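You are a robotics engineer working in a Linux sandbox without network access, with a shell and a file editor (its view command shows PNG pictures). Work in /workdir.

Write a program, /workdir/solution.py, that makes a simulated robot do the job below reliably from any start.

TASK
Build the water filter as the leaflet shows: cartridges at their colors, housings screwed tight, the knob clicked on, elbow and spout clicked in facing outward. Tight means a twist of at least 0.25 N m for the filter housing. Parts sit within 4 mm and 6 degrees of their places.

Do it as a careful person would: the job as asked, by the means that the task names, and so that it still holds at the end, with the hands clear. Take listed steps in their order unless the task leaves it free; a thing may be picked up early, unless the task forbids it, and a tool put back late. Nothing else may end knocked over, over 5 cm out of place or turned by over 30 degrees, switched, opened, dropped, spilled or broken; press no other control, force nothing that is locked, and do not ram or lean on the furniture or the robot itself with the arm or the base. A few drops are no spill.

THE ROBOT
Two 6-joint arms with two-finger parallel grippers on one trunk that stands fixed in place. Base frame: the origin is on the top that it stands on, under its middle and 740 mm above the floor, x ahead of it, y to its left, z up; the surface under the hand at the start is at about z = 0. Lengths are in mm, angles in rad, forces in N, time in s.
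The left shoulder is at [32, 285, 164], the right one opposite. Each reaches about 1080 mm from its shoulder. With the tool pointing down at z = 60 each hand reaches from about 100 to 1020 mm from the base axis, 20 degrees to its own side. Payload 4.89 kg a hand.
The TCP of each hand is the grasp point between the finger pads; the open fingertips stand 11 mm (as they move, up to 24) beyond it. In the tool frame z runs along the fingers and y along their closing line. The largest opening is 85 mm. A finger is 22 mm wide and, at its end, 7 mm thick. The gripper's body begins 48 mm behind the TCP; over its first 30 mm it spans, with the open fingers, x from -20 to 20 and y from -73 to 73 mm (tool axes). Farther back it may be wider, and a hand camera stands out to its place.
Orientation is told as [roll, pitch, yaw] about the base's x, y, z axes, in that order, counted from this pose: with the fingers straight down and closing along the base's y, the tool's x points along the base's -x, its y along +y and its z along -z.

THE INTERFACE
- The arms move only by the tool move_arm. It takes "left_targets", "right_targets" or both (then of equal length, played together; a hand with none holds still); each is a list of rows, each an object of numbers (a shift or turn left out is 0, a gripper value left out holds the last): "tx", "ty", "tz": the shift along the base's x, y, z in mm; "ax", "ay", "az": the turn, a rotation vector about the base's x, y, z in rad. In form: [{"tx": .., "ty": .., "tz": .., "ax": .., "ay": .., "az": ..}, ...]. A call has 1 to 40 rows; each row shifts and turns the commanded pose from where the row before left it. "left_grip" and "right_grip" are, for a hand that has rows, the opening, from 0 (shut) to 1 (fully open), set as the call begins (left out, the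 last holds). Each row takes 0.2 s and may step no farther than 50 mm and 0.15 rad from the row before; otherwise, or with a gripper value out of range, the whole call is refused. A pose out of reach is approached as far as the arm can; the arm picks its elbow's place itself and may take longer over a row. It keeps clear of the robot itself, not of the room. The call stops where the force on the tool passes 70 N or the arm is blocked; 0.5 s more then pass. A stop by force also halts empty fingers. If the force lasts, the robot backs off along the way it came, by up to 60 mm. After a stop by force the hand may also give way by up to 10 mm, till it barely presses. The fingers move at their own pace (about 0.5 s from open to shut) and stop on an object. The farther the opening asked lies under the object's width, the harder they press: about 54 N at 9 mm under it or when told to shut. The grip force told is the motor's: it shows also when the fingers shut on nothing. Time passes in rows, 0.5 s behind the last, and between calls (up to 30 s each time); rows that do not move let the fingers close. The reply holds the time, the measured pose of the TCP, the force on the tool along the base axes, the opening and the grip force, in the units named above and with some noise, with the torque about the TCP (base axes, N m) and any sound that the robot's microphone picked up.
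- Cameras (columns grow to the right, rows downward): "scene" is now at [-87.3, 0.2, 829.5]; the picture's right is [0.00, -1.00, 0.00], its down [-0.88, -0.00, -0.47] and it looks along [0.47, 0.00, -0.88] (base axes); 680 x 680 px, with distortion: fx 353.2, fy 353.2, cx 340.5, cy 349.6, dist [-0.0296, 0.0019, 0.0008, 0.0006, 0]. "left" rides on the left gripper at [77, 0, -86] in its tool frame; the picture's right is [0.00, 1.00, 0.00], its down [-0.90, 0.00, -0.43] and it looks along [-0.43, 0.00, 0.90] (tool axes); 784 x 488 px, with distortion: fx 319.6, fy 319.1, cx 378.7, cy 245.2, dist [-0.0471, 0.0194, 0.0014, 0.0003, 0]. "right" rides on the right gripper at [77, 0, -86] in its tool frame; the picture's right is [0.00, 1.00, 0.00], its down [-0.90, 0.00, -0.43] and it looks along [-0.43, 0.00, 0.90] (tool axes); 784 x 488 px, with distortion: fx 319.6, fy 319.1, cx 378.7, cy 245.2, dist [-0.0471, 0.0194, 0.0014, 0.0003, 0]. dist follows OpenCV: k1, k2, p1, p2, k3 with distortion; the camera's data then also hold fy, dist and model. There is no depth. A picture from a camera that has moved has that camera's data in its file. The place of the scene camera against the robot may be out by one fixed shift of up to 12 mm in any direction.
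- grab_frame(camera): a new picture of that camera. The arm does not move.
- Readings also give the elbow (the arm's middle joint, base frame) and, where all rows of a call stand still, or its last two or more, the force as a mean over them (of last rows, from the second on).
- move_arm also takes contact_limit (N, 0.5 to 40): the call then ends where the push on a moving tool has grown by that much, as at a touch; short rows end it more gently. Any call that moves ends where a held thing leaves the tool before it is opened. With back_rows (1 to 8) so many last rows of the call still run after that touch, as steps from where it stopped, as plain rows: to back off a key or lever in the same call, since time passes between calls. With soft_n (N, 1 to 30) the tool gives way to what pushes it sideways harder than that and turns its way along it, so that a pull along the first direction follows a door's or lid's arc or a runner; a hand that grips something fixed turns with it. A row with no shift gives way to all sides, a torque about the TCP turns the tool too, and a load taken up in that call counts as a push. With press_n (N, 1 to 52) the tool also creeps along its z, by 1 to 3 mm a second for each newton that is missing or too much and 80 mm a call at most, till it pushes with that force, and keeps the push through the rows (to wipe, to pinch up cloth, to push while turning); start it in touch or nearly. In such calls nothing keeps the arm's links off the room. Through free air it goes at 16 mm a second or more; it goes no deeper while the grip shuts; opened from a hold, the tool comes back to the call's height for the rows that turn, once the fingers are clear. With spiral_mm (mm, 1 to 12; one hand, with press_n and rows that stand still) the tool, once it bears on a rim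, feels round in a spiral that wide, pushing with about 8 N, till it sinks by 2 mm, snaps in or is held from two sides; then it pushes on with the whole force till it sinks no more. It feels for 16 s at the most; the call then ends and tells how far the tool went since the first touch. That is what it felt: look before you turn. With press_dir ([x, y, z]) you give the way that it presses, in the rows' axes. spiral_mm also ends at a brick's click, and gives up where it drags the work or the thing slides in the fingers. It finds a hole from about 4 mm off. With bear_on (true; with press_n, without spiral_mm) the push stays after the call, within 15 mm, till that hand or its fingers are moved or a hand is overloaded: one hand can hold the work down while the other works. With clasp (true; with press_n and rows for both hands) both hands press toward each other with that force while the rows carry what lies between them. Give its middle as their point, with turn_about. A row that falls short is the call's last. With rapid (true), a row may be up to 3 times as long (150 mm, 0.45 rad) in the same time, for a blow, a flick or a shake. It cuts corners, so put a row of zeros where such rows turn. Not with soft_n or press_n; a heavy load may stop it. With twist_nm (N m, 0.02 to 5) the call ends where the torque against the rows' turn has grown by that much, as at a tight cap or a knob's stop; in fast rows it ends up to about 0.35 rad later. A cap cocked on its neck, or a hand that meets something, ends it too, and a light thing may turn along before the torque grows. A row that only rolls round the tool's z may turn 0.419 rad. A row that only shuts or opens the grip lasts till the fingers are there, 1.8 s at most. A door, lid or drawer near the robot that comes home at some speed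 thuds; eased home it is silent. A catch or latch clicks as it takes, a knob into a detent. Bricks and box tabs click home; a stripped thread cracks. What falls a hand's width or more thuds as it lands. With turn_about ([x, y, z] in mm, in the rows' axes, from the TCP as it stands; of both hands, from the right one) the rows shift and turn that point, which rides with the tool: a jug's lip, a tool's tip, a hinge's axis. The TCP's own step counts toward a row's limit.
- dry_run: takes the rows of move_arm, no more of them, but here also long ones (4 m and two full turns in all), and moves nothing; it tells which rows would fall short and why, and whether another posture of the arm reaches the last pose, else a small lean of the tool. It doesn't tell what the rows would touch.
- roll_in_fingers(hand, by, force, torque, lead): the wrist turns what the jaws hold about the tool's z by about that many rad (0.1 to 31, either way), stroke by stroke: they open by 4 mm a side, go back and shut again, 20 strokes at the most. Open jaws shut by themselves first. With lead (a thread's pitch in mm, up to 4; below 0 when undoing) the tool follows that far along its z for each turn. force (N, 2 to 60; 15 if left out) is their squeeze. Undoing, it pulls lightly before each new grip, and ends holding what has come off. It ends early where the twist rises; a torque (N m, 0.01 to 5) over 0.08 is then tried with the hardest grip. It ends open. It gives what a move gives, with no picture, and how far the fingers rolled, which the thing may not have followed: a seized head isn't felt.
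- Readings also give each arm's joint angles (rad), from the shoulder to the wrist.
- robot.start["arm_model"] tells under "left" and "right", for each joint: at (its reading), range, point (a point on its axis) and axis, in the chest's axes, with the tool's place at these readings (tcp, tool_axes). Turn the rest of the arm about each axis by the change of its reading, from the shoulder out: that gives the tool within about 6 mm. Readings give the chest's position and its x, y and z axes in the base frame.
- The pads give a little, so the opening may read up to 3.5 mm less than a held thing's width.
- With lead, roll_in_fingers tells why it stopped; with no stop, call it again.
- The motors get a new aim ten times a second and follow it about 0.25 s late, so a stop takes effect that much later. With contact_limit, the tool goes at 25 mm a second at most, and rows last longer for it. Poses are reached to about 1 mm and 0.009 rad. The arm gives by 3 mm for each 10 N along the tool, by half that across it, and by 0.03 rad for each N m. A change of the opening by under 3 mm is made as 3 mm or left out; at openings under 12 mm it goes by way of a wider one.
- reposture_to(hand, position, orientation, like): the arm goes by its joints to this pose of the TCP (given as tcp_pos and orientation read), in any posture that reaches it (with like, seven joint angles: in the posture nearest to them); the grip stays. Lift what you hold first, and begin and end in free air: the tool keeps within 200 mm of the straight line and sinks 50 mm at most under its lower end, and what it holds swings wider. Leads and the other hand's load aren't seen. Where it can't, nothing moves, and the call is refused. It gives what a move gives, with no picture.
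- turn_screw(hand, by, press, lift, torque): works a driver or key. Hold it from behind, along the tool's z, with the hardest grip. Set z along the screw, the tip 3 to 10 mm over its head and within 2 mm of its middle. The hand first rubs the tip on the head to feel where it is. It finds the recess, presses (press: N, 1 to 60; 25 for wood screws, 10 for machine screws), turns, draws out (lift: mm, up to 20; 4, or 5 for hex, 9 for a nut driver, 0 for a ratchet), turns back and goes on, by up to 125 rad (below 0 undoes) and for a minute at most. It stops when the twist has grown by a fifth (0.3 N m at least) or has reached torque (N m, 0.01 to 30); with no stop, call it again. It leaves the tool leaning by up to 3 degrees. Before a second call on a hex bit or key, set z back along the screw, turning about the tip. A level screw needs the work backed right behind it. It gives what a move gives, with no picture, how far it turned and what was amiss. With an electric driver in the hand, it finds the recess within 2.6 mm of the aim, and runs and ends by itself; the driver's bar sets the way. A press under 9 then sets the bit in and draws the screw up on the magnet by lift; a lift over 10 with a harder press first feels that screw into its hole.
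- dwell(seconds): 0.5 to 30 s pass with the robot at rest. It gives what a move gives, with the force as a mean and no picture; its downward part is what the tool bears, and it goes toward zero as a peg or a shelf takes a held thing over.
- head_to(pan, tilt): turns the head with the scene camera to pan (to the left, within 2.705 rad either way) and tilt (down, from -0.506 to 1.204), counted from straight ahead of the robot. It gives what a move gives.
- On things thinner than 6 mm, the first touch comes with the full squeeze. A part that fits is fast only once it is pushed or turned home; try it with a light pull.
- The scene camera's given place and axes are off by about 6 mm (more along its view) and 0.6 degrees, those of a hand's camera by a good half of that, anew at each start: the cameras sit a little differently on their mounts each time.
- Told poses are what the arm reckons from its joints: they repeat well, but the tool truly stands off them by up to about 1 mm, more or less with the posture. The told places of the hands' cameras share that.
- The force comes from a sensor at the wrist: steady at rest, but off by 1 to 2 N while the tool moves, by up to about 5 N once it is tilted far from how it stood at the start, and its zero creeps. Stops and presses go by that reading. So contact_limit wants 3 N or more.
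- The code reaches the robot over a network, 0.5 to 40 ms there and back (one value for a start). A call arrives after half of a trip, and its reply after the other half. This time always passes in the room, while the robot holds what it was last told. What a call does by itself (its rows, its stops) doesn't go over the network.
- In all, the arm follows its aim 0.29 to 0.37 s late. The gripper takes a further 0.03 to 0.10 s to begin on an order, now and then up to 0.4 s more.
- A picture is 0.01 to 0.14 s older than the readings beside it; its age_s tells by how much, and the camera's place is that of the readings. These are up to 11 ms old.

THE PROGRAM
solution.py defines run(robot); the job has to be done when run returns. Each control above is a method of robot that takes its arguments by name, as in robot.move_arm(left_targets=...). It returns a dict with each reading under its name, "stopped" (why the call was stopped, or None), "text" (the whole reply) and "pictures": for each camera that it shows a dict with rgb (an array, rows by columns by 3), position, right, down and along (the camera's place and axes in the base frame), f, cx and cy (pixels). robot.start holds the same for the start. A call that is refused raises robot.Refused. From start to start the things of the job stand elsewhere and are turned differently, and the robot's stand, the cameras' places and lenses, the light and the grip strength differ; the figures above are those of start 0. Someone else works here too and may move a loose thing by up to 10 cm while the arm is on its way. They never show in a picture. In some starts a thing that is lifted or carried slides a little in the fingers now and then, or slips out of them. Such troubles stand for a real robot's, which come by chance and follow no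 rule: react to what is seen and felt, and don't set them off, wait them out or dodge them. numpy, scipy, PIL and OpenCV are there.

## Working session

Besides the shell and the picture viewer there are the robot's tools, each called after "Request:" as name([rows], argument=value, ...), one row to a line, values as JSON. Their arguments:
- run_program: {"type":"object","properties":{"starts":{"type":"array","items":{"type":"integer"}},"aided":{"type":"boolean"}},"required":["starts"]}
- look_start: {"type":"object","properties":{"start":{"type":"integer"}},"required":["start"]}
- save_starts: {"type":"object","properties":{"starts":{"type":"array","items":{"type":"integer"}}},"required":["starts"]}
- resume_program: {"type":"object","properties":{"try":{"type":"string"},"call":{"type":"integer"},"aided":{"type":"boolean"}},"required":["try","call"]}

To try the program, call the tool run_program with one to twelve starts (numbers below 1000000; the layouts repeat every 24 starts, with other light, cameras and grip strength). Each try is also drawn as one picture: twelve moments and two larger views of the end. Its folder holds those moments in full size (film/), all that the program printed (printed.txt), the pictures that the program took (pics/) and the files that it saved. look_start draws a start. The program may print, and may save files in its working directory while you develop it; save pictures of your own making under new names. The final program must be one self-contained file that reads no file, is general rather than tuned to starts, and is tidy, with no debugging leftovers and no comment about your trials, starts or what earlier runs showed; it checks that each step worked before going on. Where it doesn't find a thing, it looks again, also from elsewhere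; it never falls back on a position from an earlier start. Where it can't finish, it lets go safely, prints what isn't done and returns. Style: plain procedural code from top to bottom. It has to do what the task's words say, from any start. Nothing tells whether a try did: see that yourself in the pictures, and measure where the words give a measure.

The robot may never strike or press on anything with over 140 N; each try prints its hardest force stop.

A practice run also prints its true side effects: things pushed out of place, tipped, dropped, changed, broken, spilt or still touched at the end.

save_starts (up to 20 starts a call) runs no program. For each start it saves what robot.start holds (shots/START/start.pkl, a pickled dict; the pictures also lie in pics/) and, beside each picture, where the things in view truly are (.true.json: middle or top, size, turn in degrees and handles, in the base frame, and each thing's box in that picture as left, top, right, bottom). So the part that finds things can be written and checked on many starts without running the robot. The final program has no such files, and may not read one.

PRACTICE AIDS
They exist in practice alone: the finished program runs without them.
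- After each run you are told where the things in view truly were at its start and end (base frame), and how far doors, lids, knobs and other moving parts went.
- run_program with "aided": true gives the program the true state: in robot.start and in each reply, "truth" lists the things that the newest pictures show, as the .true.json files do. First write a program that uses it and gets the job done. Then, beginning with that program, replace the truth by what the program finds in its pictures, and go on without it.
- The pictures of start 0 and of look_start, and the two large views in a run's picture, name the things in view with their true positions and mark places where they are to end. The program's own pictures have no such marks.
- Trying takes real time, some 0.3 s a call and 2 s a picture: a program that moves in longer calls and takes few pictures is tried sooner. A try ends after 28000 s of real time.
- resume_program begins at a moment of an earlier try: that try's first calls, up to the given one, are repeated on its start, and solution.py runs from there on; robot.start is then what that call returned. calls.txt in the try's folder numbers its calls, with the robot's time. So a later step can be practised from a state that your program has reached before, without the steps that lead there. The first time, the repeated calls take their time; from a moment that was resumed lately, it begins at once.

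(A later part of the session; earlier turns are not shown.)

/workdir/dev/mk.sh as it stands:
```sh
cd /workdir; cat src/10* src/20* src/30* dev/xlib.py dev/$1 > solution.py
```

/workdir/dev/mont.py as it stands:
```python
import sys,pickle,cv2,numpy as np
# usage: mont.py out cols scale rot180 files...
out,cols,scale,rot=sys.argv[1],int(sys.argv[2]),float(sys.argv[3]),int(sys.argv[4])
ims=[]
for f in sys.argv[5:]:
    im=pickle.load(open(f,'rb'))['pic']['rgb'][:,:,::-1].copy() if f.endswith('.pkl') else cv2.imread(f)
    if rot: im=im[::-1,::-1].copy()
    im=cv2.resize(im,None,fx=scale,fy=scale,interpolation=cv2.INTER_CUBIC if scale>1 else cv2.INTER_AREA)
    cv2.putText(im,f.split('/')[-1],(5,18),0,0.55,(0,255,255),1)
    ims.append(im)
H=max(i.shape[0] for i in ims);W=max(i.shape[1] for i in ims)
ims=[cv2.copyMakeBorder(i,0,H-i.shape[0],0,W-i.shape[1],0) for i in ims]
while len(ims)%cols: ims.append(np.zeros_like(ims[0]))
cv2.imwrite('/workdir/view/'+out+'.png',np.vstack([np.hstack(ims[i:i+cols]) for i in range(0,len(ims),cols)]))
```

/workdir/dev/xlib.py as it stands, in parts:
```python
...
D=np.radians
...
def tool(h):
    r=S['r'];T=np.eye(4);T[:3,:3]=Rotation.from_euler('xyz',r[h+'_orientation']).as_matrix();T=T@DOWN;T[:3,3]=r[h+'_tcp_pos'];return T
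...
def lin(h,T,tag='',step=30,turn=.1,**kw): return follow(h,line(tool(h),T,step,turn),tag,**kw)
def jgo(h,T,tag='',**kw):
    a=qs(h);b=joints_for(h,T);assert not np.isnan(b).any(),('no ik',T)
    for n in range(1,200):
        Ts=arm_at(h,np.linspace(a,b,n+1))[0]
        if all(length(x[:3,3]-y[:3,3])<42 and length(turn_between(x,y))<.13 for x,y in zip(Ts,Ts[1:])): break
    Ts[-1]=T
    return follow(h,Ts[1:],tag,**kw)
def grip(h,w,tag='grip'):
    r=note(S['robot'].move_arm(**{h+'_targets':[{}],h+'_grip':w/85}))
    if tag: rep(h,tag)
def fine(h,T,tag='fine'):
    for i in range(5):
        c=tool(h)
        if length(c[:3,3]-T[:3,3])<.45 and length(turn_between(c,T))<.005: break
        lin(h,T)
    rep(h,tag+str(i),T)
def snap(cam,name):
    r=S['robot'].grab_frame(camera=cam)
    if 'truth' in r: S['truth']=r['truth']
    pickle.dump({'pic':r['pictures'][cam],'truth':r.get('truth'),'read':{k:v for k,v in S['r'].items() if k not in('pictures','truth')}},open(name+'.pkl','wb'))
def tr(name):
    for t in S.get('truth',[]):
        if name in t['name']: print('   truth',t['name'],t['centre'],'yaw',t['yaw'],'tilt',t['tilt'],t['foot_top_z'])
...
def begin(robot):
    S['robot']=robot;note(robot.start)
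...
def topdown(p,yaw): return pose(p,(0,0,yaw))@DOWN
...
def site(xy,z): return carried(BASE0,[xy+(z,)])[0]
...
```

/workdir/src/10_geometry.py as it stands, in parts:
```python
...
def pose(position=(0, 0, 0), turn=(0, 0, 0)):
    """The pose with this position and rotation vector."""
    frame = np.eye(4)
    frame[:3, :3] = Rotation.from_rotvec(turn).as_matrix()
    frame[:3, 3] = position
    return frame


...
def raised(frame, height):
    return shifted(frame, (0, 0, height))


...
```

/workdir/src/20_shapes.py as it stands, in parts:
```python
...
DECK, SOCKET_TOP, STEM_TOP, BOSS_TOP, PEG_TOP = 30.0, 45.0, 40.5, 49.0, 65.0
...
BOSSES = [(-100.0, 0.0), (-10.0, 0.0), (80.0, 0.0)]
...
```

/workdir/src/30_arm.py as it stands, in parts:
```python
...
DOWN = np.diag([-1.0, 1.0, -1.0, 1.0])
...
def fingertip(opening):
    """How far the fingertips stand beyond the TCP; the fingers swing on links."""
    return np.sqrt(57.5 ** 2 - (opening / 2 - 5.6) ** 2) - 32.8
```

```bash
cd /workdir; d=$(ls -d runs/* | tail -1); echo $d; cut -c1-300 $d/printed.txt; sed -n '34,90p' $d/calls.txt | tr '\n' ';'; python dev/mont.py a 3 0.8 0 $d/{w70,w55,w52,w49,w45,lift}.pkl
```

```text
runs/010_start0
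grip t 57.2 [ 174.  -171.6   75.2]  F [0.1, -0.3, -0.8] M [0.05, 0.01, 0.0] w 40.4 0.1  
up t 58.7 [ 173.4 -172.3  187.3] ('err', array([-0.6, -0.7, -7.9]), array([-0.23,  0.12, -0.  ])) F [0.1, 0.6, -1.1] M [-0.08, -0.01, -0.01] w 40.4 0.0  
above t 60.1 [ 281.3 -266.1  130.4] ('err', array([ 0.3 , -0.1 ,  0.13]), array([-0.11,  0.27, -0.19])) F [-0.9, 0.5, 0.1] M [-0.09, -0.13, 0.0] w 70.4 0.1  
fine4 t 65.7 [ 281.5 -266.5   29.8] ('err', array([ 0.5 , -0.5 , -0.47]), array([ 0.14, -0.15,  0.32])) F [-0.6, -0.1, -0.8] M [0.03, -0.08, -0.01] w 70.4 0.1  
grip t 66.8 [ 281.6 -266.5   29.8]  F [-0.5, -0.2, -0.4] M [0.04, -0.07, -0.01] w 55.2 0.0  
   truth seal ring [282.0, -266.0, 15.0] yaw -80.0 tilt 0 [12.0, 17.0]
   truth seal ring [296.0, -349.0, 15.0] yaw -80.0 tilt 0 [12.0, 17.0]
   truth seal ring [311.0, -432.0, 15.0] yaw -80.0 tilt 0 [12.0, 17.0]
grip t 68.2 [ 281.6 -266.5   29.8]  F [-0.5, -0.1, -0.3] M [0.01, -0.08, -0.01] w 52.8 0.8  
   truth seal ring [281.0, -266.0, 15.0] yaw -80.0 tilt 0 [12.0, 17.0]
   truth seal ring [296.0, -349.0, 15.0] yaw -80.0 tilt 0 [12.0, 17.0]
   truth seal ring [311.0, -432.0, 15.0] yaw -80.0 tilt 0 [12.0, 17.0]
grip t 69.1 [ 281.6 -266.5   29.7]  F [-0.7, -0.1, -0.3] M [0.04, -0.11, -0.01] w 49.6 0.3  
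   truth seal ring [281.0, -266.0, 15.0] yaw -80.0 tilt 0 [12.0, 17.0]
   truth seal ring [296.0, -349.0, 15.0] yaw -80.0 tilt 0 [12.0, 17.0]
   truth seal ring [311.0, -432.0, 15.0] yaw -80.0 tilt 0 [12.0, 17.0]
grip t 70.2 [ 281.6 -266.2   30.7]  F [-0.9, -0.3, -0.4] M [0.06, -0.14, -0.02] w 46.0 0.5  
   truth seal ring [281.0, -266.0, 15.0] yaw -80.0 tilt 0 [12.0, 17.0]
   truth seal ring [296.0, -349.0, 15.0] yaw -80.0 tilt 0 [12.0, 17.0]
   truth seal ring [311.0, -432.0, 15.0] yaw -80.0 tilt 0 [12.0, 17.0]
grip t 71.2 [ 281.6 -266.2   30.6]  F [-0.6, -0.2, -0.1] M [0.05, -0.09, -0.02] w 60.4 0.1  
grip t 72.3 [ 281.6 -266.2   30.6]  F [-0.5, -0.4, -0.3] M [0.06, -0.07, -0.02] w 52.8 0.9  
lift t 73.8 [ 279.6 -265.7  130.2] ('err', array([-1.4 ,  0.3 , -0.07]), array([ 0.18, -0.38, -0.19])) F [-0.3, -0.2, -0.5] M [0.06, -0.06, -0.03] w 52.4 0.1  
   truth seal ring [281.0, -265.0, 15.0] yaw -80.0 tilt 0 [12.0, 17.0]
   truth seal ring [296.0, -349.0, 15.0] yaw -80.0 tilt 0 [12.0, 17.0]
   truth seal ring [311.0, -432.0, 15.0] yaw -80.0 tilt 0 [12.0, 17.0]
34 31.4 s move_arm;35 32.7 s move_arm;36 33.7 s move_arm;37 33.7 s grab_frame;38 34.8 s move_arm;39 36.0 s move_arm;40 36.0 s grab_frame;41 39.7 s move_arm;42 39.7 s grab_frame;43 40.7 s move_arm;44 41.6 s move_arm;45 42.4 s move_arm;46 43.2 s move_arm;47 44.0 s move_arm;48 44.9 s move_arm;49 45.9 s move_arm;50 45.9 s grab_frame;51 47.8 s move_arm;52 49.6 s move_arm;53 49.6 s grab_frame;54 50.9 s move_arm;55 52.1 s move_arm;56 53.3 s move_arm;57 54.5 s move_arm;58 55.8 s move_arm;59 57.2 s move_arm;60 58.7 s move_arm;61 60.1 s move_arm;62 60.1 s grab_frame;63 61.6 s move_arm;64 62.4 s move_arm;65 63.2 s move_arm;66 64.0 s move_arm;67 64.9 s move_arm;68 65.7 s move_arm;69 65.7 s grab_frame;70 66.8 s move_arm;71 66.8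 s grab_frame;72 68.2 s move_arm;73 68.3 s grab_frame;74 69.1 s move_arm;75 69.1 s grab_frame;76 70.2 s move_arm;77 70.2 s grab_frame;78 71.2 s move_arm;79 71.2 s grab_frame;80 72.3 s move_arm;81 73.8 s move_arm;82 73.8 s grab_frame;
```

View /workdir/view/a.png

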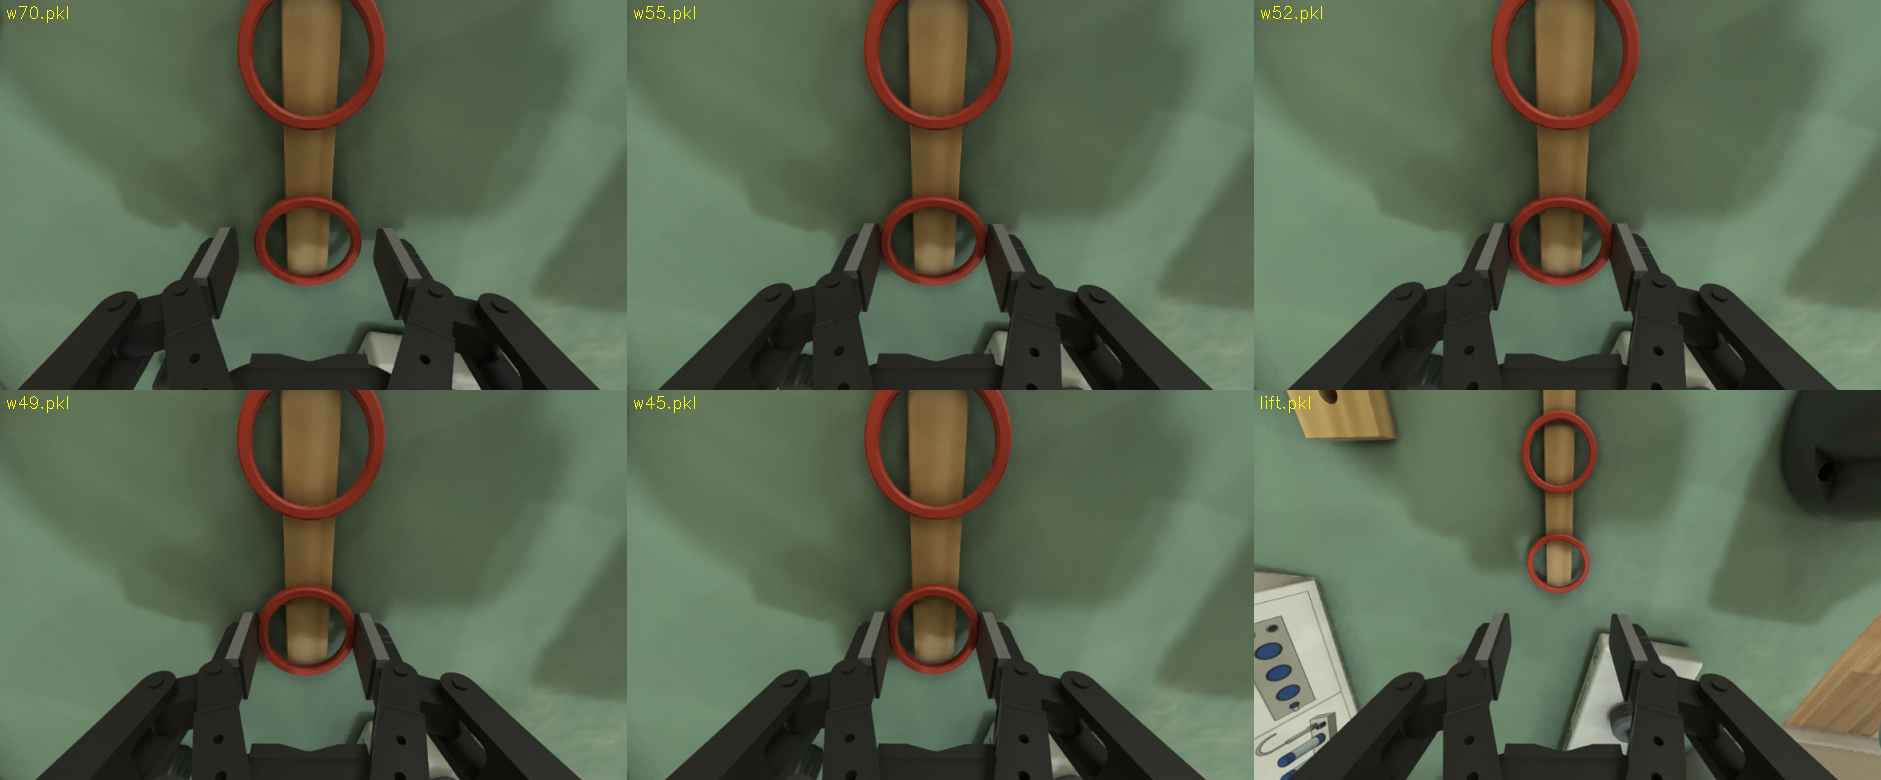

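```bash
cd /workdir; cat > dev/x3.py <<'EOF'
def run(robot):
    begin(robot);h='right'
    for k,(xy,w,off) in enumerate((((281,-266),44,(0,0)),((296.3,-349.6),38,(1.5,0)),((311,-432),44,(0,2.5)))):
        T=topdown(xy+(9+fingertip(w),),D(100))
        if k: jgo(h,raised(T,100),'above',grip=70);lin(h,raised(T,5));fine(h,T)
        else: fine(h,T)
        grip(h,w)
        lin(h,raised(T,60),'lift');snap(h,'lift%d'%k);tr('ring')
        P=topdown(site((BOSSES[k][0]+off[0],off[1]),BOSS_TOP+1-3+fingertip(w)),D(90))
        lin(h,raised(P,40),'over');snap(h,'over%d'%k)
        lin(h,raised(P,4));fine(h,P);snap(h,'low%d'%k);tr('ring')
        grip(h,64);snap(h,'open%d'%k);tr('ring')
        lin(h,raised(P,70),'up')
EOF
sh dev/mk.sh x3.py
```

```text
(no output)
```

Request:
resume_program(try="010_start0", call=68, aided=true)

```text
start 0: the program ran to its end; ended at 125 s after 63 calls; force stops 0; side effects: none; picture: runs/011_start0/film.png
truly, at the start (base frame, mm): water filter base middle [177.0, -10.0, 33.0], turned 89.0 degrees; seal ring middle [281.0, -266.0, 15.0], turned -80.0 degrees; white filter cartridge middle [358.0, 122.0, 45.0], turned 51.0 degrees; seal ring middle [296.0, -349.0, 15.0], turned -80.0 degrees; black filter cartridge middle [404.0, 474.0, 45.0], turned -133.0 degrees; seal ring middle [311.0, -432.0, 15.0], turned -80.0 degrees; green filter cartridge middle [172.0, 278.0, 45.0], turned 60.0 degrees; filter housing middle [364.0, 258.0, 28.0], turned 39.0 degrees; filter housing middle [272.0, 393.0, 28.0], turned 173.0 degrees; filter housing middle [604.0, 307.0, 28.0], turned -35.0 degrees; inlet elbow middle [432.0, -217.0, 9.0], turned -32.0 degrees; flow knob middle [354.0, -124.0, 11.0], turned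 -126.0 degrees; filter spout middle [533.0, -439.0, 10.0], turned -20.0 degrees; water filter leaflet middle [594.0, 10.0, 133.0], turned -87.0 degrees; spout holder middle [457.0, -389.0, 11.0], turned -79.0 degrees
truly, at the end (base frame, mm): water filter base middle [177.0, -10.0, 33.0], turned 89.0 degrees; seal ring middle [283.0, -267.0, 15.0], turned -80.0 degrees; white filter cartridge middle [358.0, 122.0, 45.0], turned 51.0 degrees; seal ring middle [298.0, -350.0, 15.0], turned -80.0 degrees; black filter cartridge middle [404.0, 474.0, 45.0], turned -133.0 degrees; seal ring middle [310.0, -432.0, 15.0], turned -80.0 degrees; green filter cartridge middle [172.0, 278.0, 45.0], turned 60.0 degrees; filter housing middle [364.0, 258.0, 28.0], turned 39.0 degrees; filter housing middle [272.0, 393.0, 28.0], turned 173.0 degrees; filter housing middle [604.0, 307.0, 28.0], turned -35.0 degrees; inlet elbow middle [173.0, -181.0, 55.0], turned 87.0 degrees; flow knob middle [354.0, -124.0, 11.0], turned -126.0 degrees; water filter leaflet middle [594.0, 10.0, 133.0], turned -87.0 degrees
 0.  , -0.72]), array([-0.38, -0.18, -0.13])) F [0.1, -0.3, -1.1] M [0.03, 0.04, -0.03] w 38.4 0.1  
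   truth seal ring [283.0, -267.0, 15.0] yaw -80.0 tilt 0 [12.0, 17.0]
   truth seal ring [298.0, -350.0, 15.0] yaw -80.0 tilt 0 [12.0, 17.0]
   truth seal ring [311.0, -432.0, 15.0] yaw -80.0 tilt 0 [12.0, 17.0]
over t 94.7 [176.2 -18.  110.4] ('err', array([-0.94,  0.7 ,  0.28]), array([-0.23, -0.11, -0.1 ])) F [0.5, 0.1, -1.6] M [0.01, 0.07, -0.01] w 38.4 0.1  
fine4 t 99.9 [176.9 -18.6  70.7] ('err', array([-0.24,  0.1 ,  0.58]), array([ 0.4 , -0.12, -0.28])) F [-1.5, -2.3, 8.3] M [0.04, 0.01, 0.06] w 39.2 3.4  
   truth seal ring [311.0, -432.0, 15.0] yaw -80.0 tilt 0 [12.0, 17.0]
grip t 101.3 [176.8 -18.6  70.7]  F [-0.6, -0.2, -0.6] M [0.06, -0.09, 0.02] w 63.6 0.1  
   truth seal ring [311.0, -432.0, 15.0] yaw -80.0 tilt 0 [12.0, 17.0]
up t 102.6 [177.1 -19.8 137.1] ('err', array([-0.04, -1.1 , -3.02]), array([ 0.  , -0.17,  0.13])) F [0.3, -0.6, -0.8] M [0.09, 0.07, -0.01] w 63.6 0.1  
above t 106.2 [ 310.7 -431.3  130.8] ('err', array([-0.3 ,  0.7 , -0.51]), array([-0.06, -0.3 , -0.08])) F [0.4, 0.5, -0.5] M [-0.05, 0.07, -0.01] w 70.8 0.0  
fine4 t 111.8 [ 311.5 -432.2   30.7] ('err', array([ 0.5 , -0.2 , -0.61]), array([ 0.26,  0.16, -0.13])) F [-0.2, 0.3, -0.4] M [-0.02, -0.02, -0.01] w 70.8 0.1  
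grip t 113.0 [ 311.4 -432.1   30.7]  F [-0.3, 0.8, -0.7] M [-0.09, -0.04, -0.01] w 44.0 0.0  
lift t 114.3 [ 310.7 -432.    92.2] ('err', array([-0.3 ,  0.  ,  0.89]), array([-0.17, -0.38, -0.08])) F [-0.4, 1.1, -1.7] M [-0.14, -0.07, -0.04] w 43.6 0.1  
   truth seal ring [283.0, -267.0, 15.0] yaw -80.0 tilt 0 [12.0, 17.0]
   truth seal ring [298.0, -350.0, 15.0] yaw -80.0 tilt 0 [12.0, 17.0]
   truth seal ring [310.0, -432.0, 15.0] yaw -80.0 tilt 0 [12.0, 17.0]
over t 118.7 [175.6  70.  109.7] ('err', array([-0.74,  0.17,  0.39]), array([-0.4 ,  0.11,  0.01])) F [-0.4, -0.3, -0.7] M [0.05, -0.07, -0.02] w 43.6 0.0  
fine4 t 123.1 [176.4  69.6  69.4] ('err', array([ 0.06, -0.23,  0.09]), array([ 0.23, -0.11,  0.01])) F [2.5, -0.5, 2.6] M [0.13, -0.15, 0.0] w 44.0 1.8  
   truth seal ring [310.0, -432.0, 15.0] yaw -80.0 tilt 0 [12.0, 17.0]
grip t 124.1 [175.1  69.6  68.2]  F [-0.4, 0.3, 0.7] M [-0.04, -0.03, -0.01] w 64.0 0.2  
   truth seal ring [310.0, -432.0, 15.0] yaw -80.0 tilt 0 [12.0, 17.0]
up t 125.4 [176.2  69.6 139.6] ('err', array([-0.14, -0.23,  0.29]), array([-0.11,  0.29,  0.01])) F [-0.5, 0.9, -0.9] M [-0.11, -0.07, -0.02] w 64.0 0.0
```

```bash
cd /workdir; d=$(ls -d runs/* | tail -1); echo $d; cut -c1-250 $d/printed.txt; python dev/mont.py a 3 0.8 0 $d/{lift,low,open}0.pkl $d/{lift,low,open}1.pkl $d/{lift,low,open}2.pkl
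```

```text
runs/011_start0
fine4 t 69.8 [ 281.5 -265.4   31.7] ('err', array([0.5 , 0.6 , 0.39]), array([ 0.13, -0.09,  0.32])) F [-0.9, -0.2, -0.1] M [0.04, -0.12, -0.01] w 70.4 0.1  
grip t 71.1 [ 281.5 -265.3   31.7]  F [-0.4, -0.5, -1.0] M [0.07, -0.08, -0.01] w 44.8 0.2  
lift t 72.1 [ 281.1 -266.4   91.2] ('err', array([ 0.1 , -0.4 , -0.11]), array([ 0.3 , -0.06, -0.31])) F [-0.3, -0.4, -0.3] M [0.08, -0.04, -0.01] w 44.4 0.1  
   truth seal ring [283.0, -266.0, 15.0] yaw -80.0 tilt 0 [12.0, 17.0]
   truth seal ring [296.0, -349.0, 15.0] yaw -80.0 tilt 0 [12.0, 17.0]
   truth seal ring [311.0, -432.0, 15.0] yaw -80.0 tilt 0 [12.0, 17.0]
over t 74.2 [ 174.9 -109.9  109.6] ('err', array([-0.48,  0.28,  0.29]), array([-0.23,  0.23,  0.41])) F [0.8, -0.9, -1.1] M [0.15, 0.1, 0.0] w 44.4 0.1  
fine4 t 79.4 [ 175.1 -110.8   69.6] ('err', array([-0.28, -0.62,  0.29]), array([-0.11,  0.4 , -0.1 ])) F [0.7, 0.4, -0.5] M [-0.05, 0.1, 0.0] w 44.4 0.1  
   truth seal ring [311.0, -432.0, 15.0] yaw -80.0 tilt 0 [12.0, 17.0]
grip t 80.5 [ 175.1 -110.9   68.9]  F [0.5, 0.5, -0.4] M [-0.06, 0.06, 0.0] w 64.3 0.1  
   truth seal ring [311.0, -432.0, 15.0] yaw -80.0 tilt 0 [12.0, 17.0]
up t 81.7 [ 175.7 -110.2  139.9] ('err', array([ 0.32, -0.02,  0.59]), array([-0.  , -0.17, -0.1 ])) F [0.1, 0.5, -1.0] M [-0.05, 0.01, -0.01] w 64.3 0.0  
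above t 84.0 [ 296.1 -349.7  131.6] ('err', array([-0.2 , -0.1 , -0.52]), array([ 0.28,  0.05, -0.08])) F [0.6, 1.3, 0.1] M [-0.17, 0.09, 0.0] w 70.4 0.1  
fine4 t 89.5 [ 295.9 -348.9   32.3] ('err', array([-0.4 ,  0.7 ,  0.18]), array([-0.37,  0.46,  0.44])) F [0.8, 0.1, -0.5] M [0.0, 0.1, -0.01] w 70.4 0.1  
grip t 90.6 [ 296.  -348.9   32.5]  F [0.1, -0.1, -0.3] M [0.06, 0.01, -0.01] w 38.4 0.7  
lift t 91.6 [ 296.2 -349.6   91.4] ('err', array([-0.1 ,  0.  , -0.72]), array([-0.38, -0.18, -0.13])) F [0.1, -0.3, -1.1] M [0.03, 0.04, -0.03] w 38.4 0.1  
   truth seal ring [283.0, -267.0, 15.0] yaw -80.0 tilt 0 [12.0, 17.0]
   truth seal ring [298.0, -350.0, 15.0] yaw -80.0 tilt 0 [12.0, 17.0]
   truth seal ring [311.0, -432.0, 15.0] yaw -80.0 tilt 0 [12.0, 17.0]
over t 94.7 [176.2 -18.  110.4] ('err', array([-0.94,  0.7 ,  0.28]), array([-0.23, -0.11, -0.1 ])) F [0.5, 0.1, -1.6] M [0.01, 0.07, -0.01] w 38.4 0.1  
fine4 t 99.9 [176.9 -18.6  70.7] ('err', array([-0.24,  0.1 ,  0.58]), array([ 0.4 , -0.12, -0.28])) F [-1.5, -2.3, 8.3] M [0.04, 0.01, 0.06] w 39.2 3.4  
   truth seal ring [311.0, -432.0, 15.0] yaw -80.0 tilt 0 [12.0, 17.0]
grip t 101.3 [176.8 -18.6  70.7]  F [-0.6, -0.2, -0.6] M [0.06, -0.09, 0.02] w 63.6 0.1  
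   truth seal ring [311.0, -432.0, 15.0] yaw -80.0 tilt 0 [12.0, 17.0]
up t 102.6 [177.1 -19.8 137.1] ('err', array([-0.04, -1.1 , -3.02]), array([ 0.  , -0.17,  0.13])) F [0.3, -0.6, -0.8] M [0.09, 0.07, -0.01] w 63.6 0.1  
above t 106.2 [ 310.7 -431.3  130.8] ('err', array([-0.3 ,  0.7 , -0.51]), array([-0.06, -0.3 , -0.08])) F [0.4, 0.5, -0.5] M [-0.05, 0.07, -0.01] w 70.8 0.0  
fine4 t 111.8 [ 311.5 -432.2   30.7] ('err', array([ 0.5 , -0.2 , -0.61]), array([ 0.26,  0.16, -0.13])) F [-0.2, 0.3, -0.4] M [-0.02, -0.02, -0.01] w 70.8 0.1  
grip t 113.0 [ 311.4 -432.1   30.7]  F [-0.3, 0.8, -0.7] M [-0.09, -0.04, -0.01] w 44.0 0.0  
lift t 114.3 [ 310.7 -432.    92.2] ('err', array([-0.3 ,  0.  ,  0.89]), array([-0.17, -0.38, -0.08])) F [-0.4, 1.1, -1.7] M [-0.14, -0.07, -0.04] w 43.6 0.1  
   truth seal ring [283.0, -267.0, 15.0] yaw -80.0 tilt 0 [12.0, 17.0]
   truth seal ring [298.0, -350.0, 15.0] yaw -80.0 tilt 0 [12.0, 17.0]
   truth seal ring [310.0, -432.0, 15.0] yaw -80.0 tilt 0 [12.0, 17.0]
over t 118.7 [175.6  70.  109.7] ('err', array([-0.74,  0.17,  0.39]), array([-0.4 ,  0.11,  0.01])) F [-0.4, -0.3, -0.7] M [0.05, -0.07, -0.02] w 43.6 0.0  
fine4 t 123.1 [176.4  69.6  69.4] ('err', array([ 0.06, -0.23,  0.09]), array([ 0.23, -0.11,  0.01])) F [2.5, -0.5, 2.6] M [0.13, -0.15, 0.0] w 44.0 1.8  
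   truth seal ring [310.0, -432.0, 15.0] yaw -80.0 tilt 0 [12.0, 17.0]
grip t 124.1 [175.1  69.6  68.2]  F [-0.4, 0.3, 0.7] M [-0.04, -0.03, -0.01] w 64.0 0.2  
   truth seal ring [310.0, -432.0, 15.0] yaw -80.0 tilt 0 [12.0, 17.0]
up t 125.4 [176.2  69.6 139.6] ('err', array([-0.14, -0.23,  0.29]), array([-0.11,  0.29,  0.01])) F [-0.5, 0.9, -0.9] M [-0.11, -0.07, -0.02] w 64.0 0.0  
```

View /workdir/view/a.png

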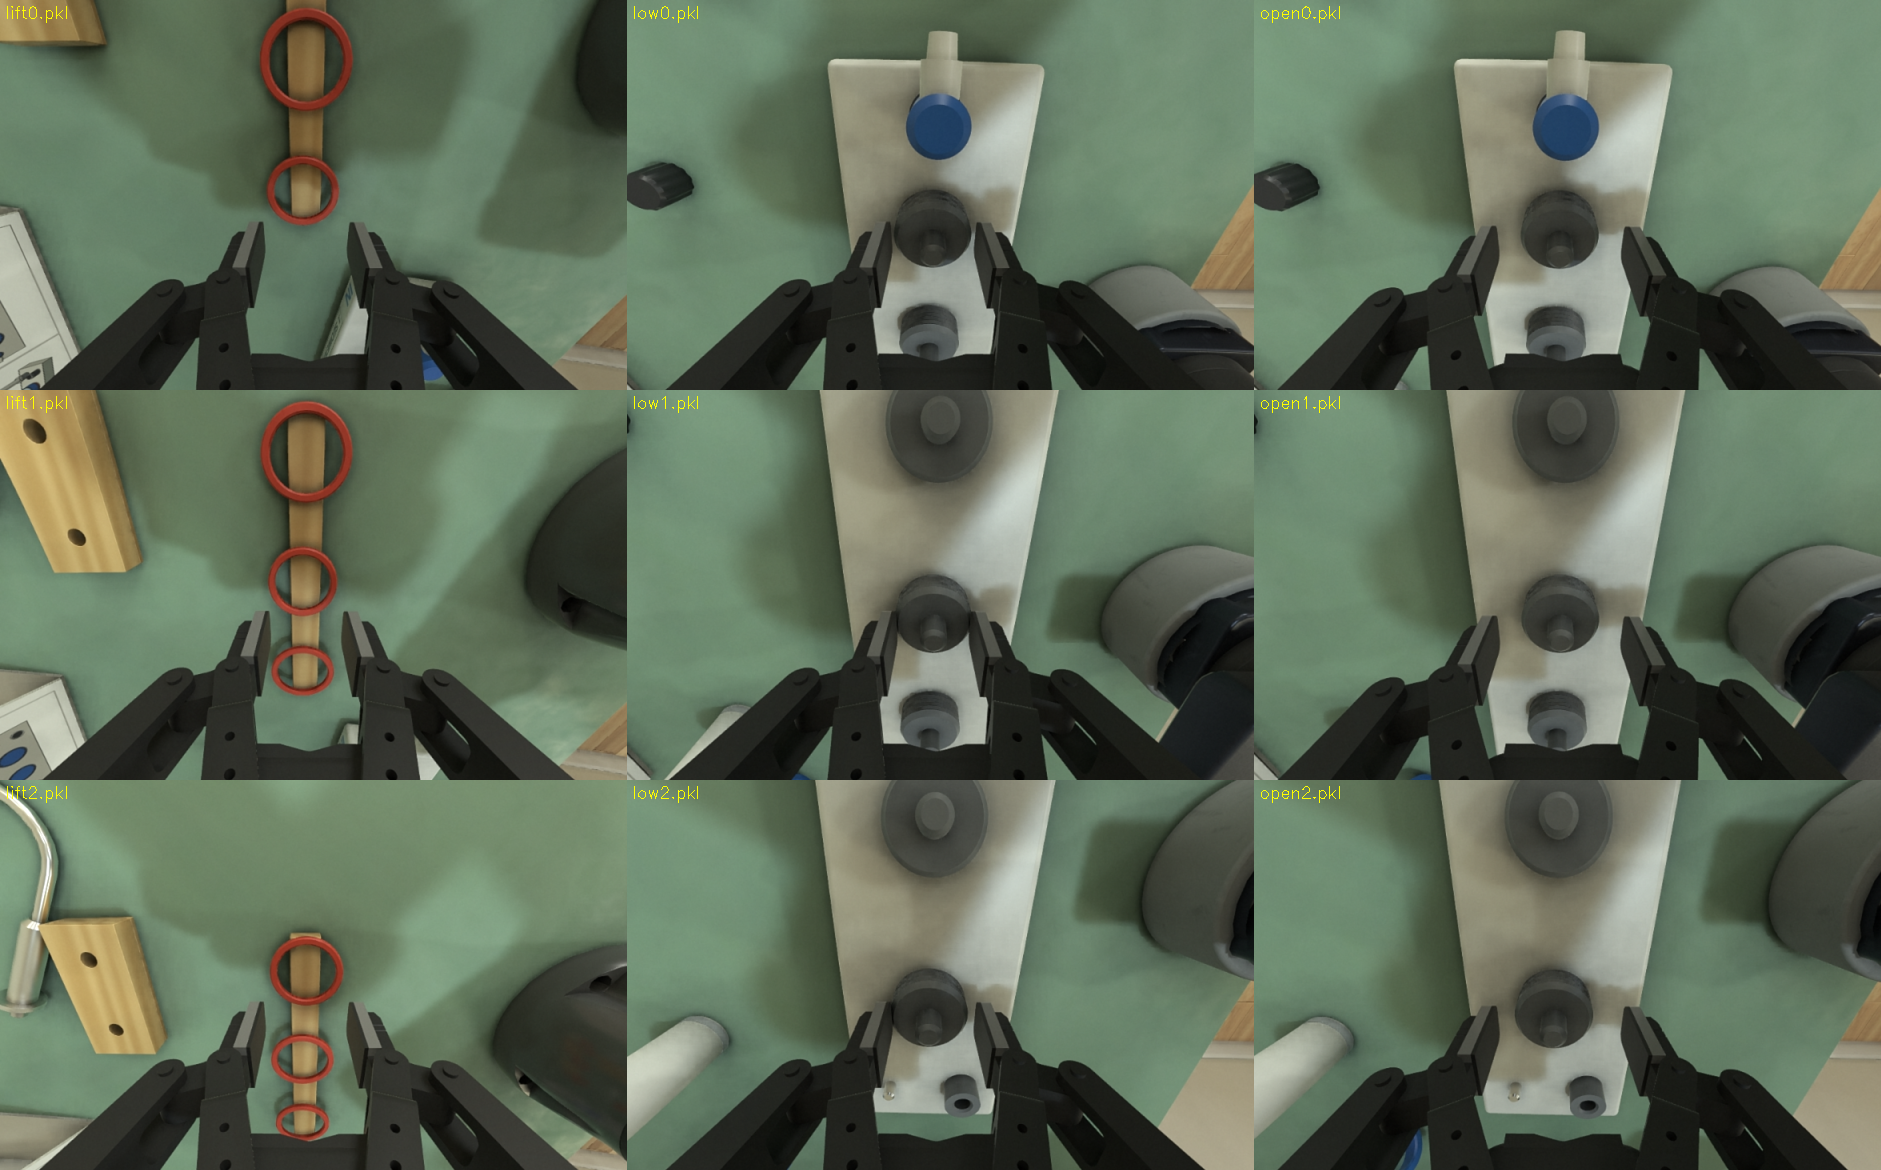

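```bash
cd /workdir; cat > dev/x3.py <<'EOF'
def run(robot):
    begin(robot);h='right'
    for k,(xy,hz,off) in enumerate((((281,-266),61,(0,0)),((296.3,-349.6),56,(1.5,0)),((311,-432),51,(0,0)))):
        R=pose(xy+(12,),(0,0,D(100)))
        Hh=pose((0,24.2,0.8+fingertip(5)))@DOWN
        T=R@Hh
        if k: jgo(h,raised(T,100),'above',grip=22)
        else: lin(h,raised(tool(h),30));lin(h,raised(T,30),grip=22)
        lin(h,raised(T,5));fine(h,T);snap(h,'at%d'%k)
        grip(h,0);snap(h,'shut%d'%k);tr('ring')
        lin(h,raised(T,60),'lift');snap(h,'lift%d'%k);tr('ring')
        P=pose(site((BOSSES[k][0]+off[0],off[1]),hz),(0,0,D(90)))@Hh
        lin(h,raised(P,30),'over');snap(h,'over%d'%k)
        lin(h,raised(P,4));fine(h,P);snap(h,'low%d'%k);tr('ring')
        grip(h,14);snap(h,'open%d'%k);tr('ring')
        lin(h,raised(P,70),'up')
EOF
sh dev/mk.sh x3.py
```

```text
(no output)
```

Request:
resume_program(try="010_start0", call=68, aided=true)

```text
start 0: the program ran to its end; ended at 130 s after 73 calls; force stops 0; side effects: none; picture: runs/012_start0/film.png
truly, at the start (base frame, mm): water filter base middle [177.0, -10.0, 33.0], turned 89.0 degrees; seal ring middle [281.0, -266.0, 15.0], turned -80.0 degrees; white filter cartridge middle [358.0, 122.0, 45.0], turned 51.0 degrees; seal ring middle [296.0, -349.0, 15.0], turned -80.0 degrees; black filter cartridge middle [404.0, 474.0, 45.0], turned -133.0 degrees; seal ring middle [311.0, -432.0, 15.0], turned -80.0 degrees; green filter cartridge middle [172.0, 278.0, 45.0], turned 60.0 degrees; filter housing middle [364.0, 258.0, 28.0], turned 39.0 degrees; filter housing middle [272.0, 393.0, 28.0], turned 173.0 degrees; filter housing middle [604.0, 307.0, 28.0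], turned -35.0 degrees; inlet elbow middle [432.0, -217.0, 9.0], turned -32.0 degrees; flow knob middle [354.0, -124.0, 11.0], turned -126.0 degrees; filter spout middle [533.0, -439.0, 10.0], turned -20.0 degrees; water filter leaflet middle [594.0, 10.0, 133.0], turned -87.0 degrees; spout holder middle [457.0, -389.0, 11.0], turned -79.0 degrees
truly, at the end (base frame, mm): water filter base middle [177.0, -10.0, 33.0], turned 89.0 degrees; seal ring middle [175.0, -110.0, 33.0], turned -90.0 degrees; white filter cartridge middle [358.0, 122.0, 45.0], turned 51.0 degrees; seal ring middle [296.0, -349.0, 15.0], turned -80.0 degrees; black filter cartridge middle [404.0, 474.0, 45.0], turned -133.0 degrees; seal ring middle [311.0, -432.0, 15.0], turned -80.0 degrees; green filter cartridge middle [172.0, 278.0, 45.0], turned 60.0 degrees; filter housing middle [364.0, 258.0, 28.0], turned 39.0 degrees; filter housing middle [272.0, 393.0, 28.0], turned 173.0 degrees; filter housing middle [604.0, 307.0, 28.0], turned -35.0 degrees; inlet elbow middle [174.0, -181.0, 55.0], turned 87.0 degrees; flow knob middle [354.0, -124.0, 11.0], turned -126.0 degrees; water filter leaflet middle [594.0, 10.0, 133.0], turned -87.0 degrees
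h seal ring [175.0, -110.0, 33.0] yaw -90.0 tilt 0 [30.0, 35.0]
   truth seal ring [296.0, -349.0, 15.0] yaw -80.0 tilt 0 [12.0, 17.0]
grip t 104.3 [153.  -18.2  82. ]  F [-2.0, -1.0, 2.7] M [-0.06, 0.01, -0.05] w 13.6 0.0  
   truth seal ring [175.0, -110.0, 33.0] yaw -90.0 tilt 0 [30.0, 35.0]
   truth seal ring [296.0, -349.0, 15.0] yaw -80.0 tilt 0 [12.0, 17.0]
up t 105.6 [152.8 -19.  150.4] ('err', array([-0.14, -0.3 , -1.02]), array([0.11, 0.  , 0.07])) F [-0.2, -0.3, -1.0] M [0.05, -0.03, -0.01] w 14.0 0.1  
above t 109.4 [ 287.3 -436.1  137.4] ('err', array([ 0.13,  0.1 , -0.02]), array([ 0.26,  0.16, -0.19])) F [-0.1, -0.2, -0.8] M [0.03, -0.01, -0.01] w 22.0 0.0  
fine4 t 115.0 [ 287.7 -436.4   52.1] ('err', array([ 0.53, -0.2 , 14.68]), array([-0.15, -0.14, -0.19])) F [-0.4, -0.5, 0.2] M [0.08, -0.05, 0.0] w 22.0 0.0  ["right hand out of reach, approached as far as the arm can: row 1 (row 1: the arm would meet the robot's body; short by 15.0 mm and 0.0 rad)"]
grip t 116.1 [ 287.7 -436.4   52.1]  F [-0.2, -0.6, 0.0] M [0.09, -0.02, 0.0] w 0.0 43.1  
   truth seal ring [175.0, -110.0, 33.0] yaw -90.0 tilt 0 [30.0, 35.0]
   truth seal ring [296.0, -349.0, 15.0] yaw -80.0 tilt 0 [12.0, 17.0]
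   truth seal ring [311.0, -432.0, 15.0] yaw -80.0 tilt 0 [12.0, 17.0]
lift t 117.1 [ 286.9 -435.8   97.1] ('err', array([-0.27,  0.4 , -0.32]), array([-0.15, -0.14,  0.33])) F [0.0, 0.7, -1.3] M [-0.08, 0.01, -0.01] w 0.0 43.3  
   truth seal ring [175.0, -110.0, 33.0] yaw -90.0 tilt 0 [30.0, 35.0]
   truth seal ring [296.0, -349.0, 15.0] yaw -80.0 tilt 0 [12.0, 17.0]
   truth seal ring [311.0, -432.0, 15.0] yaw -80.0 tilt 0 [12.0, 17.0]
over t 122.2 [156.4  70.  106.4] ('err', array([ 1.76,  0.21, -0.02]), array([ 0.11,  0.11, -0.1 ])) F [0.2, -0.6, -1.1] M [0.09, 0.02, -0.02] w 0.0 42.8  
fine4 t 128.1 [155.4  70.   75.9] ('err', array([ 0.76,  0.21, -0.52]), array([ 0.11,  0.11, -0.1 ])) F [0.6, 0.8, -0.3] M [-0.12, 0.08, -0.01] w 0.0 42.8  
   truth seal ring [175.0, -110.0, 33.0] yaw -90.0 tilt 0 [30.0, 35.0]
   truth seal ring [296.0, -349.0, 15.0] yaw -80.0 tilt 0 [12.0, 17.0]
grip t 129.2 [154.3  69.8  76.4]  F [-3.6, -0.8, 1.0] M [0.09, -0.05, -0.02] w 14.0 0.1  
   truth seal ring [175.0, -110.0, 33.0] yaw -90.0 tilt 0 [30.0, 35.0]
   truth seal ring [296.0, -349.0, 15.0] yaw -80.0 tilt 0 [12.0, 17.0]
up t 130.4 [155.5  69.6 146. ] ('err', array([ 0.86, -0.19, -0.42]), array([ 0.11,  0.11, -0.1 ])) F [0.0, 0.9, -1.2] M [-0.11, 0.0, -0.01] w 14.0 0.0
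```

```bash
cd /workdir; d=$(ls -d runs/* | tail -1); echo $d; cut -c1-250 $d/printed.txt | grep -v 'yaw -80.0 tilt 0 .12'; python dev/mont.py a 3 0.8 0 $d/{lift,low,open}0.pkl $d/{lift,low,open}1.pkl $d/{lift,low,open}2.pkl
```

```text
runs/012_start0
fine4 t 73.0 [ 256.7 -270.8   37.9] ('err', array([-0.47, -0.6 ,  0.48]), array([ 0.11,  0.02, -0.31])) F [-0.5, 0.2, -0.5] M [-0.02, -0.08, 0.01] w 22.0 0.1  
grip t 74.2 [ 256.6 -270.7   37.8]  F [0.5, -0.1, -0.2] M [0.02, 0.07, 0.0] w 7.2 53.8  
   truth seal ring [280.0, -267.0, 15.0] yaw -81.0 tilt 0 [12.0, 17.0]
lift t 75.3 [ 257.3 -270.1   96.9] ('err', array([ 0.13,  0.1 , -0.52]), array([ 0.17,  0.03, -0.31])) F [0.0, 0.2, -0.8] M [-0.02, 0.0, 0.0] w 7.2 53.8  
   truth seal ring [280.0, -266.0, 74.0] yaw -81.0 tilt 1 [71.0, 77.0]
over t 77.4 [ 150.7 -110.3  116.7] ('err', array([-0.48, -0.12,  0.28]), array([0.23, 0.11, 0.18])) F [1.0, -1.0, -0.8] M [0.16, 0.12, 0.02] w 7.2 54.0  
fine4 t 82.4 [ 151.9 -110.1   86.6] ('err', array([0.72, 0.08, 0.18]), array([-0.4 , -0.12,  0.18])) F [-0.3, 0.3, -0.5] M [-0.03, -0.04, 0.0] w 7.2 53.5  
   truth seal ring [175.0, -110.0, 64.0] yaw -90.0 tilt 0 [61.0, 66.0]
grip t 83.5 [ 151.9 -109.4   86.4]  F [-0.2, 0.1, -0.1] M [0.01, -0.03, 0.0] w 14.0 0.0  
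   truth seal ring [175.0, -110.0, 33.0] yaw -90.0 tilt 0 [30.0, 35.0]
up t 84.9 [ 150.9 -110.8  156.7] ('err', array([-0.28, -0.62,  0.28]), array([0.11, 0.  , 0.18])) F [-0.3, -0.1, -0.4] M [0.02, -0.05, -0.01] w 14.0 0.1  
above t 87.3 [ 272.5 -353.9  137.1] ('err', array([ 0.03, -0.1 , -0.32]), array([ 0.09,  0.13, -0.36])) F [0.9, 0.6, -0.6] M [-0.07, 0.13, 0.0] w 22.0 0.1  
fine4 t 92.9 [ 272.2 -353.2   55.3] ('err', array([-0.27,  0.6 , 17.88]), array([-0.12,  0.04, -0.02])) F [-0.8, -0.1, -0.9] M [0.02, -0.1, 0.0] w 22.0 0.0  ["right hand out of reach, approached as far as the arm can: row 1 (row 1: the arm would meet
grip t 94.0 [ 272.2 -353.2   55.3]  F [-0.5, 0.1, -0.5] M [-0.01, -0.06, 0.0] w 0.0 43.1  
   truth seal ring [175.0, -110.0, 33.0] yaw -90.0 tilt 0 [30.0, 35.0]
lift t 95.0 [ 272.1 -353.9   97.4] ('err', array([-0.37, -0.1 , -0.02]), array([-0.11, -0.02, -0.02])) F [0.7, 0.2, -0.5] M [-0.01, 0.09, -0.02] w 0.0 42.9  
   truth seal ring [175.0, -110.0, 33.0] yaw -90.0 tilt 0 [30.0, 35.0]
over t 98.3 [152.8 -19.1 111.3] ('err', array([-0.14, -0.4 , -0.12]), array([0.17, 0.  , 0.13])) F [0.0, -0.1, -0.4] M [0.02, -0.02, 0.0] w 0.0 42.4  
fine4 t 103.3 [152.6 -18.9  81.3] ('err', array([-0.34, -0.2 , -0.12]), array([-0.29, -0.  ,  0.13])) F [0.4, 0.7, 0.7] M [-0.08, 0.07, -0.01] w 0.0 43.0  
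   truth seal ring [175.0, -110.0, 33.0] yaw -90.0 tilt 0 [30.0, 35.0]
grip t 104.3 [153.  -18.2  82. ]  F [-2.0, -1.0, 2.7] M [-0.06, 0.01, -0.05] w 13.6 0.0  
   truth seal ring [175.0, -110.0, 33.0] yaw -90.0 tilt 0 [30.0, 35.0]
up t 105.6 [152.8 -19.  150.4] ('err', array([-0.14, -0.3 , -1.02]), array([0.11, 0.  , 0.07])) F [-0.2, -0.3, -1.0] M [0.05, -0.03, -0.01] w 14.0 0.1  
above t 109.4 [ 287.3 -436.1  137.4] ('err', array([ 0.13,  0.1 , -0.02]), array([ 0.26,  0.16, -0.19])) F [-0.1, -0.2, -0.8] M [0.03, -0.01, -0.01] w 22.0 0.0  
fine4 t 115.0 [ 287.7 -436.4   52.1] ('err', array([ 0.53, -0.2 , 14.68]), array([-0.15, -0.14, -0.19])) F [-0.4, -0.5, 0.2] M [0.08, -0.05, 0.0] w 22.0 0.0  ["right hand out of reach, approached as far as the arm can: row 1 (row 1: the arm would mee
grip t 116.1 [ 287.7 -436.4   52.1]  F [-0.2, -0.6, 0.0] M [0.09, -0.02, 0.0] w 0.0 43.1  
   truth seal ring [175.0, -110.0, 33.0] yaw -90.0 tilt 0 [30.0, 35.0]
lift t 117.1 [ 286.9 -435.8   97.1] ('err', array([-0.27,  0.4 , -0.32]), array([-0.15, -0.14,  0.33])) F [0.0, 0.7, -1.3] M [-0.08, 0.01, -0.01] w 0.0 43.3  
   truth seal ring [175.0, -110.0, 33.0] yaw -90.0 tilt 0 [30.0, 35.0]
over t 122.2 [156.4  70.  106.4] ('err', array([ 1.76,  0.21, -0.02]), array([ 0.11,  0.11, -0.1 ])) F [0.2, -0.6, -1.1] M [0.09, 0.02, -0.02] w 0.0 42.8  
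fine4 t 128.1 [155.4  70.   75.9] ('err', array([ 0.76,  0.21, -0.52]), array([ 0.11,  0.11, -0.1 ])) F [0.6, 0.8, -0.3] M [-0.12, 0.08, -0.01] w 0.0 42.8  
   truth seal ring [175.0, -110.0, 33.0] yaw -90.0 tilt 0 [30.0, 35.0]
grip t 129.2 [154.3  69.8  76.4]  F [-3.6, -0.8, 1.0] M [0.09, -0.05, -0.02] w 14.0 0.1  
   truth seal ring [175.0, -110.0, 33.0] yaw -90.0 tilt 0 [30.0, 35.0]
up t 130.4 [155.5  69.6 146. ] ('err', array([ 0.86, -0.19, -0.42]), array([ 0.11,  0.11, -0.1 ])) F [0.0, 0.9, -1.2] M [-0.11, 0.0, -0.01] w 14.0 0.0  
```

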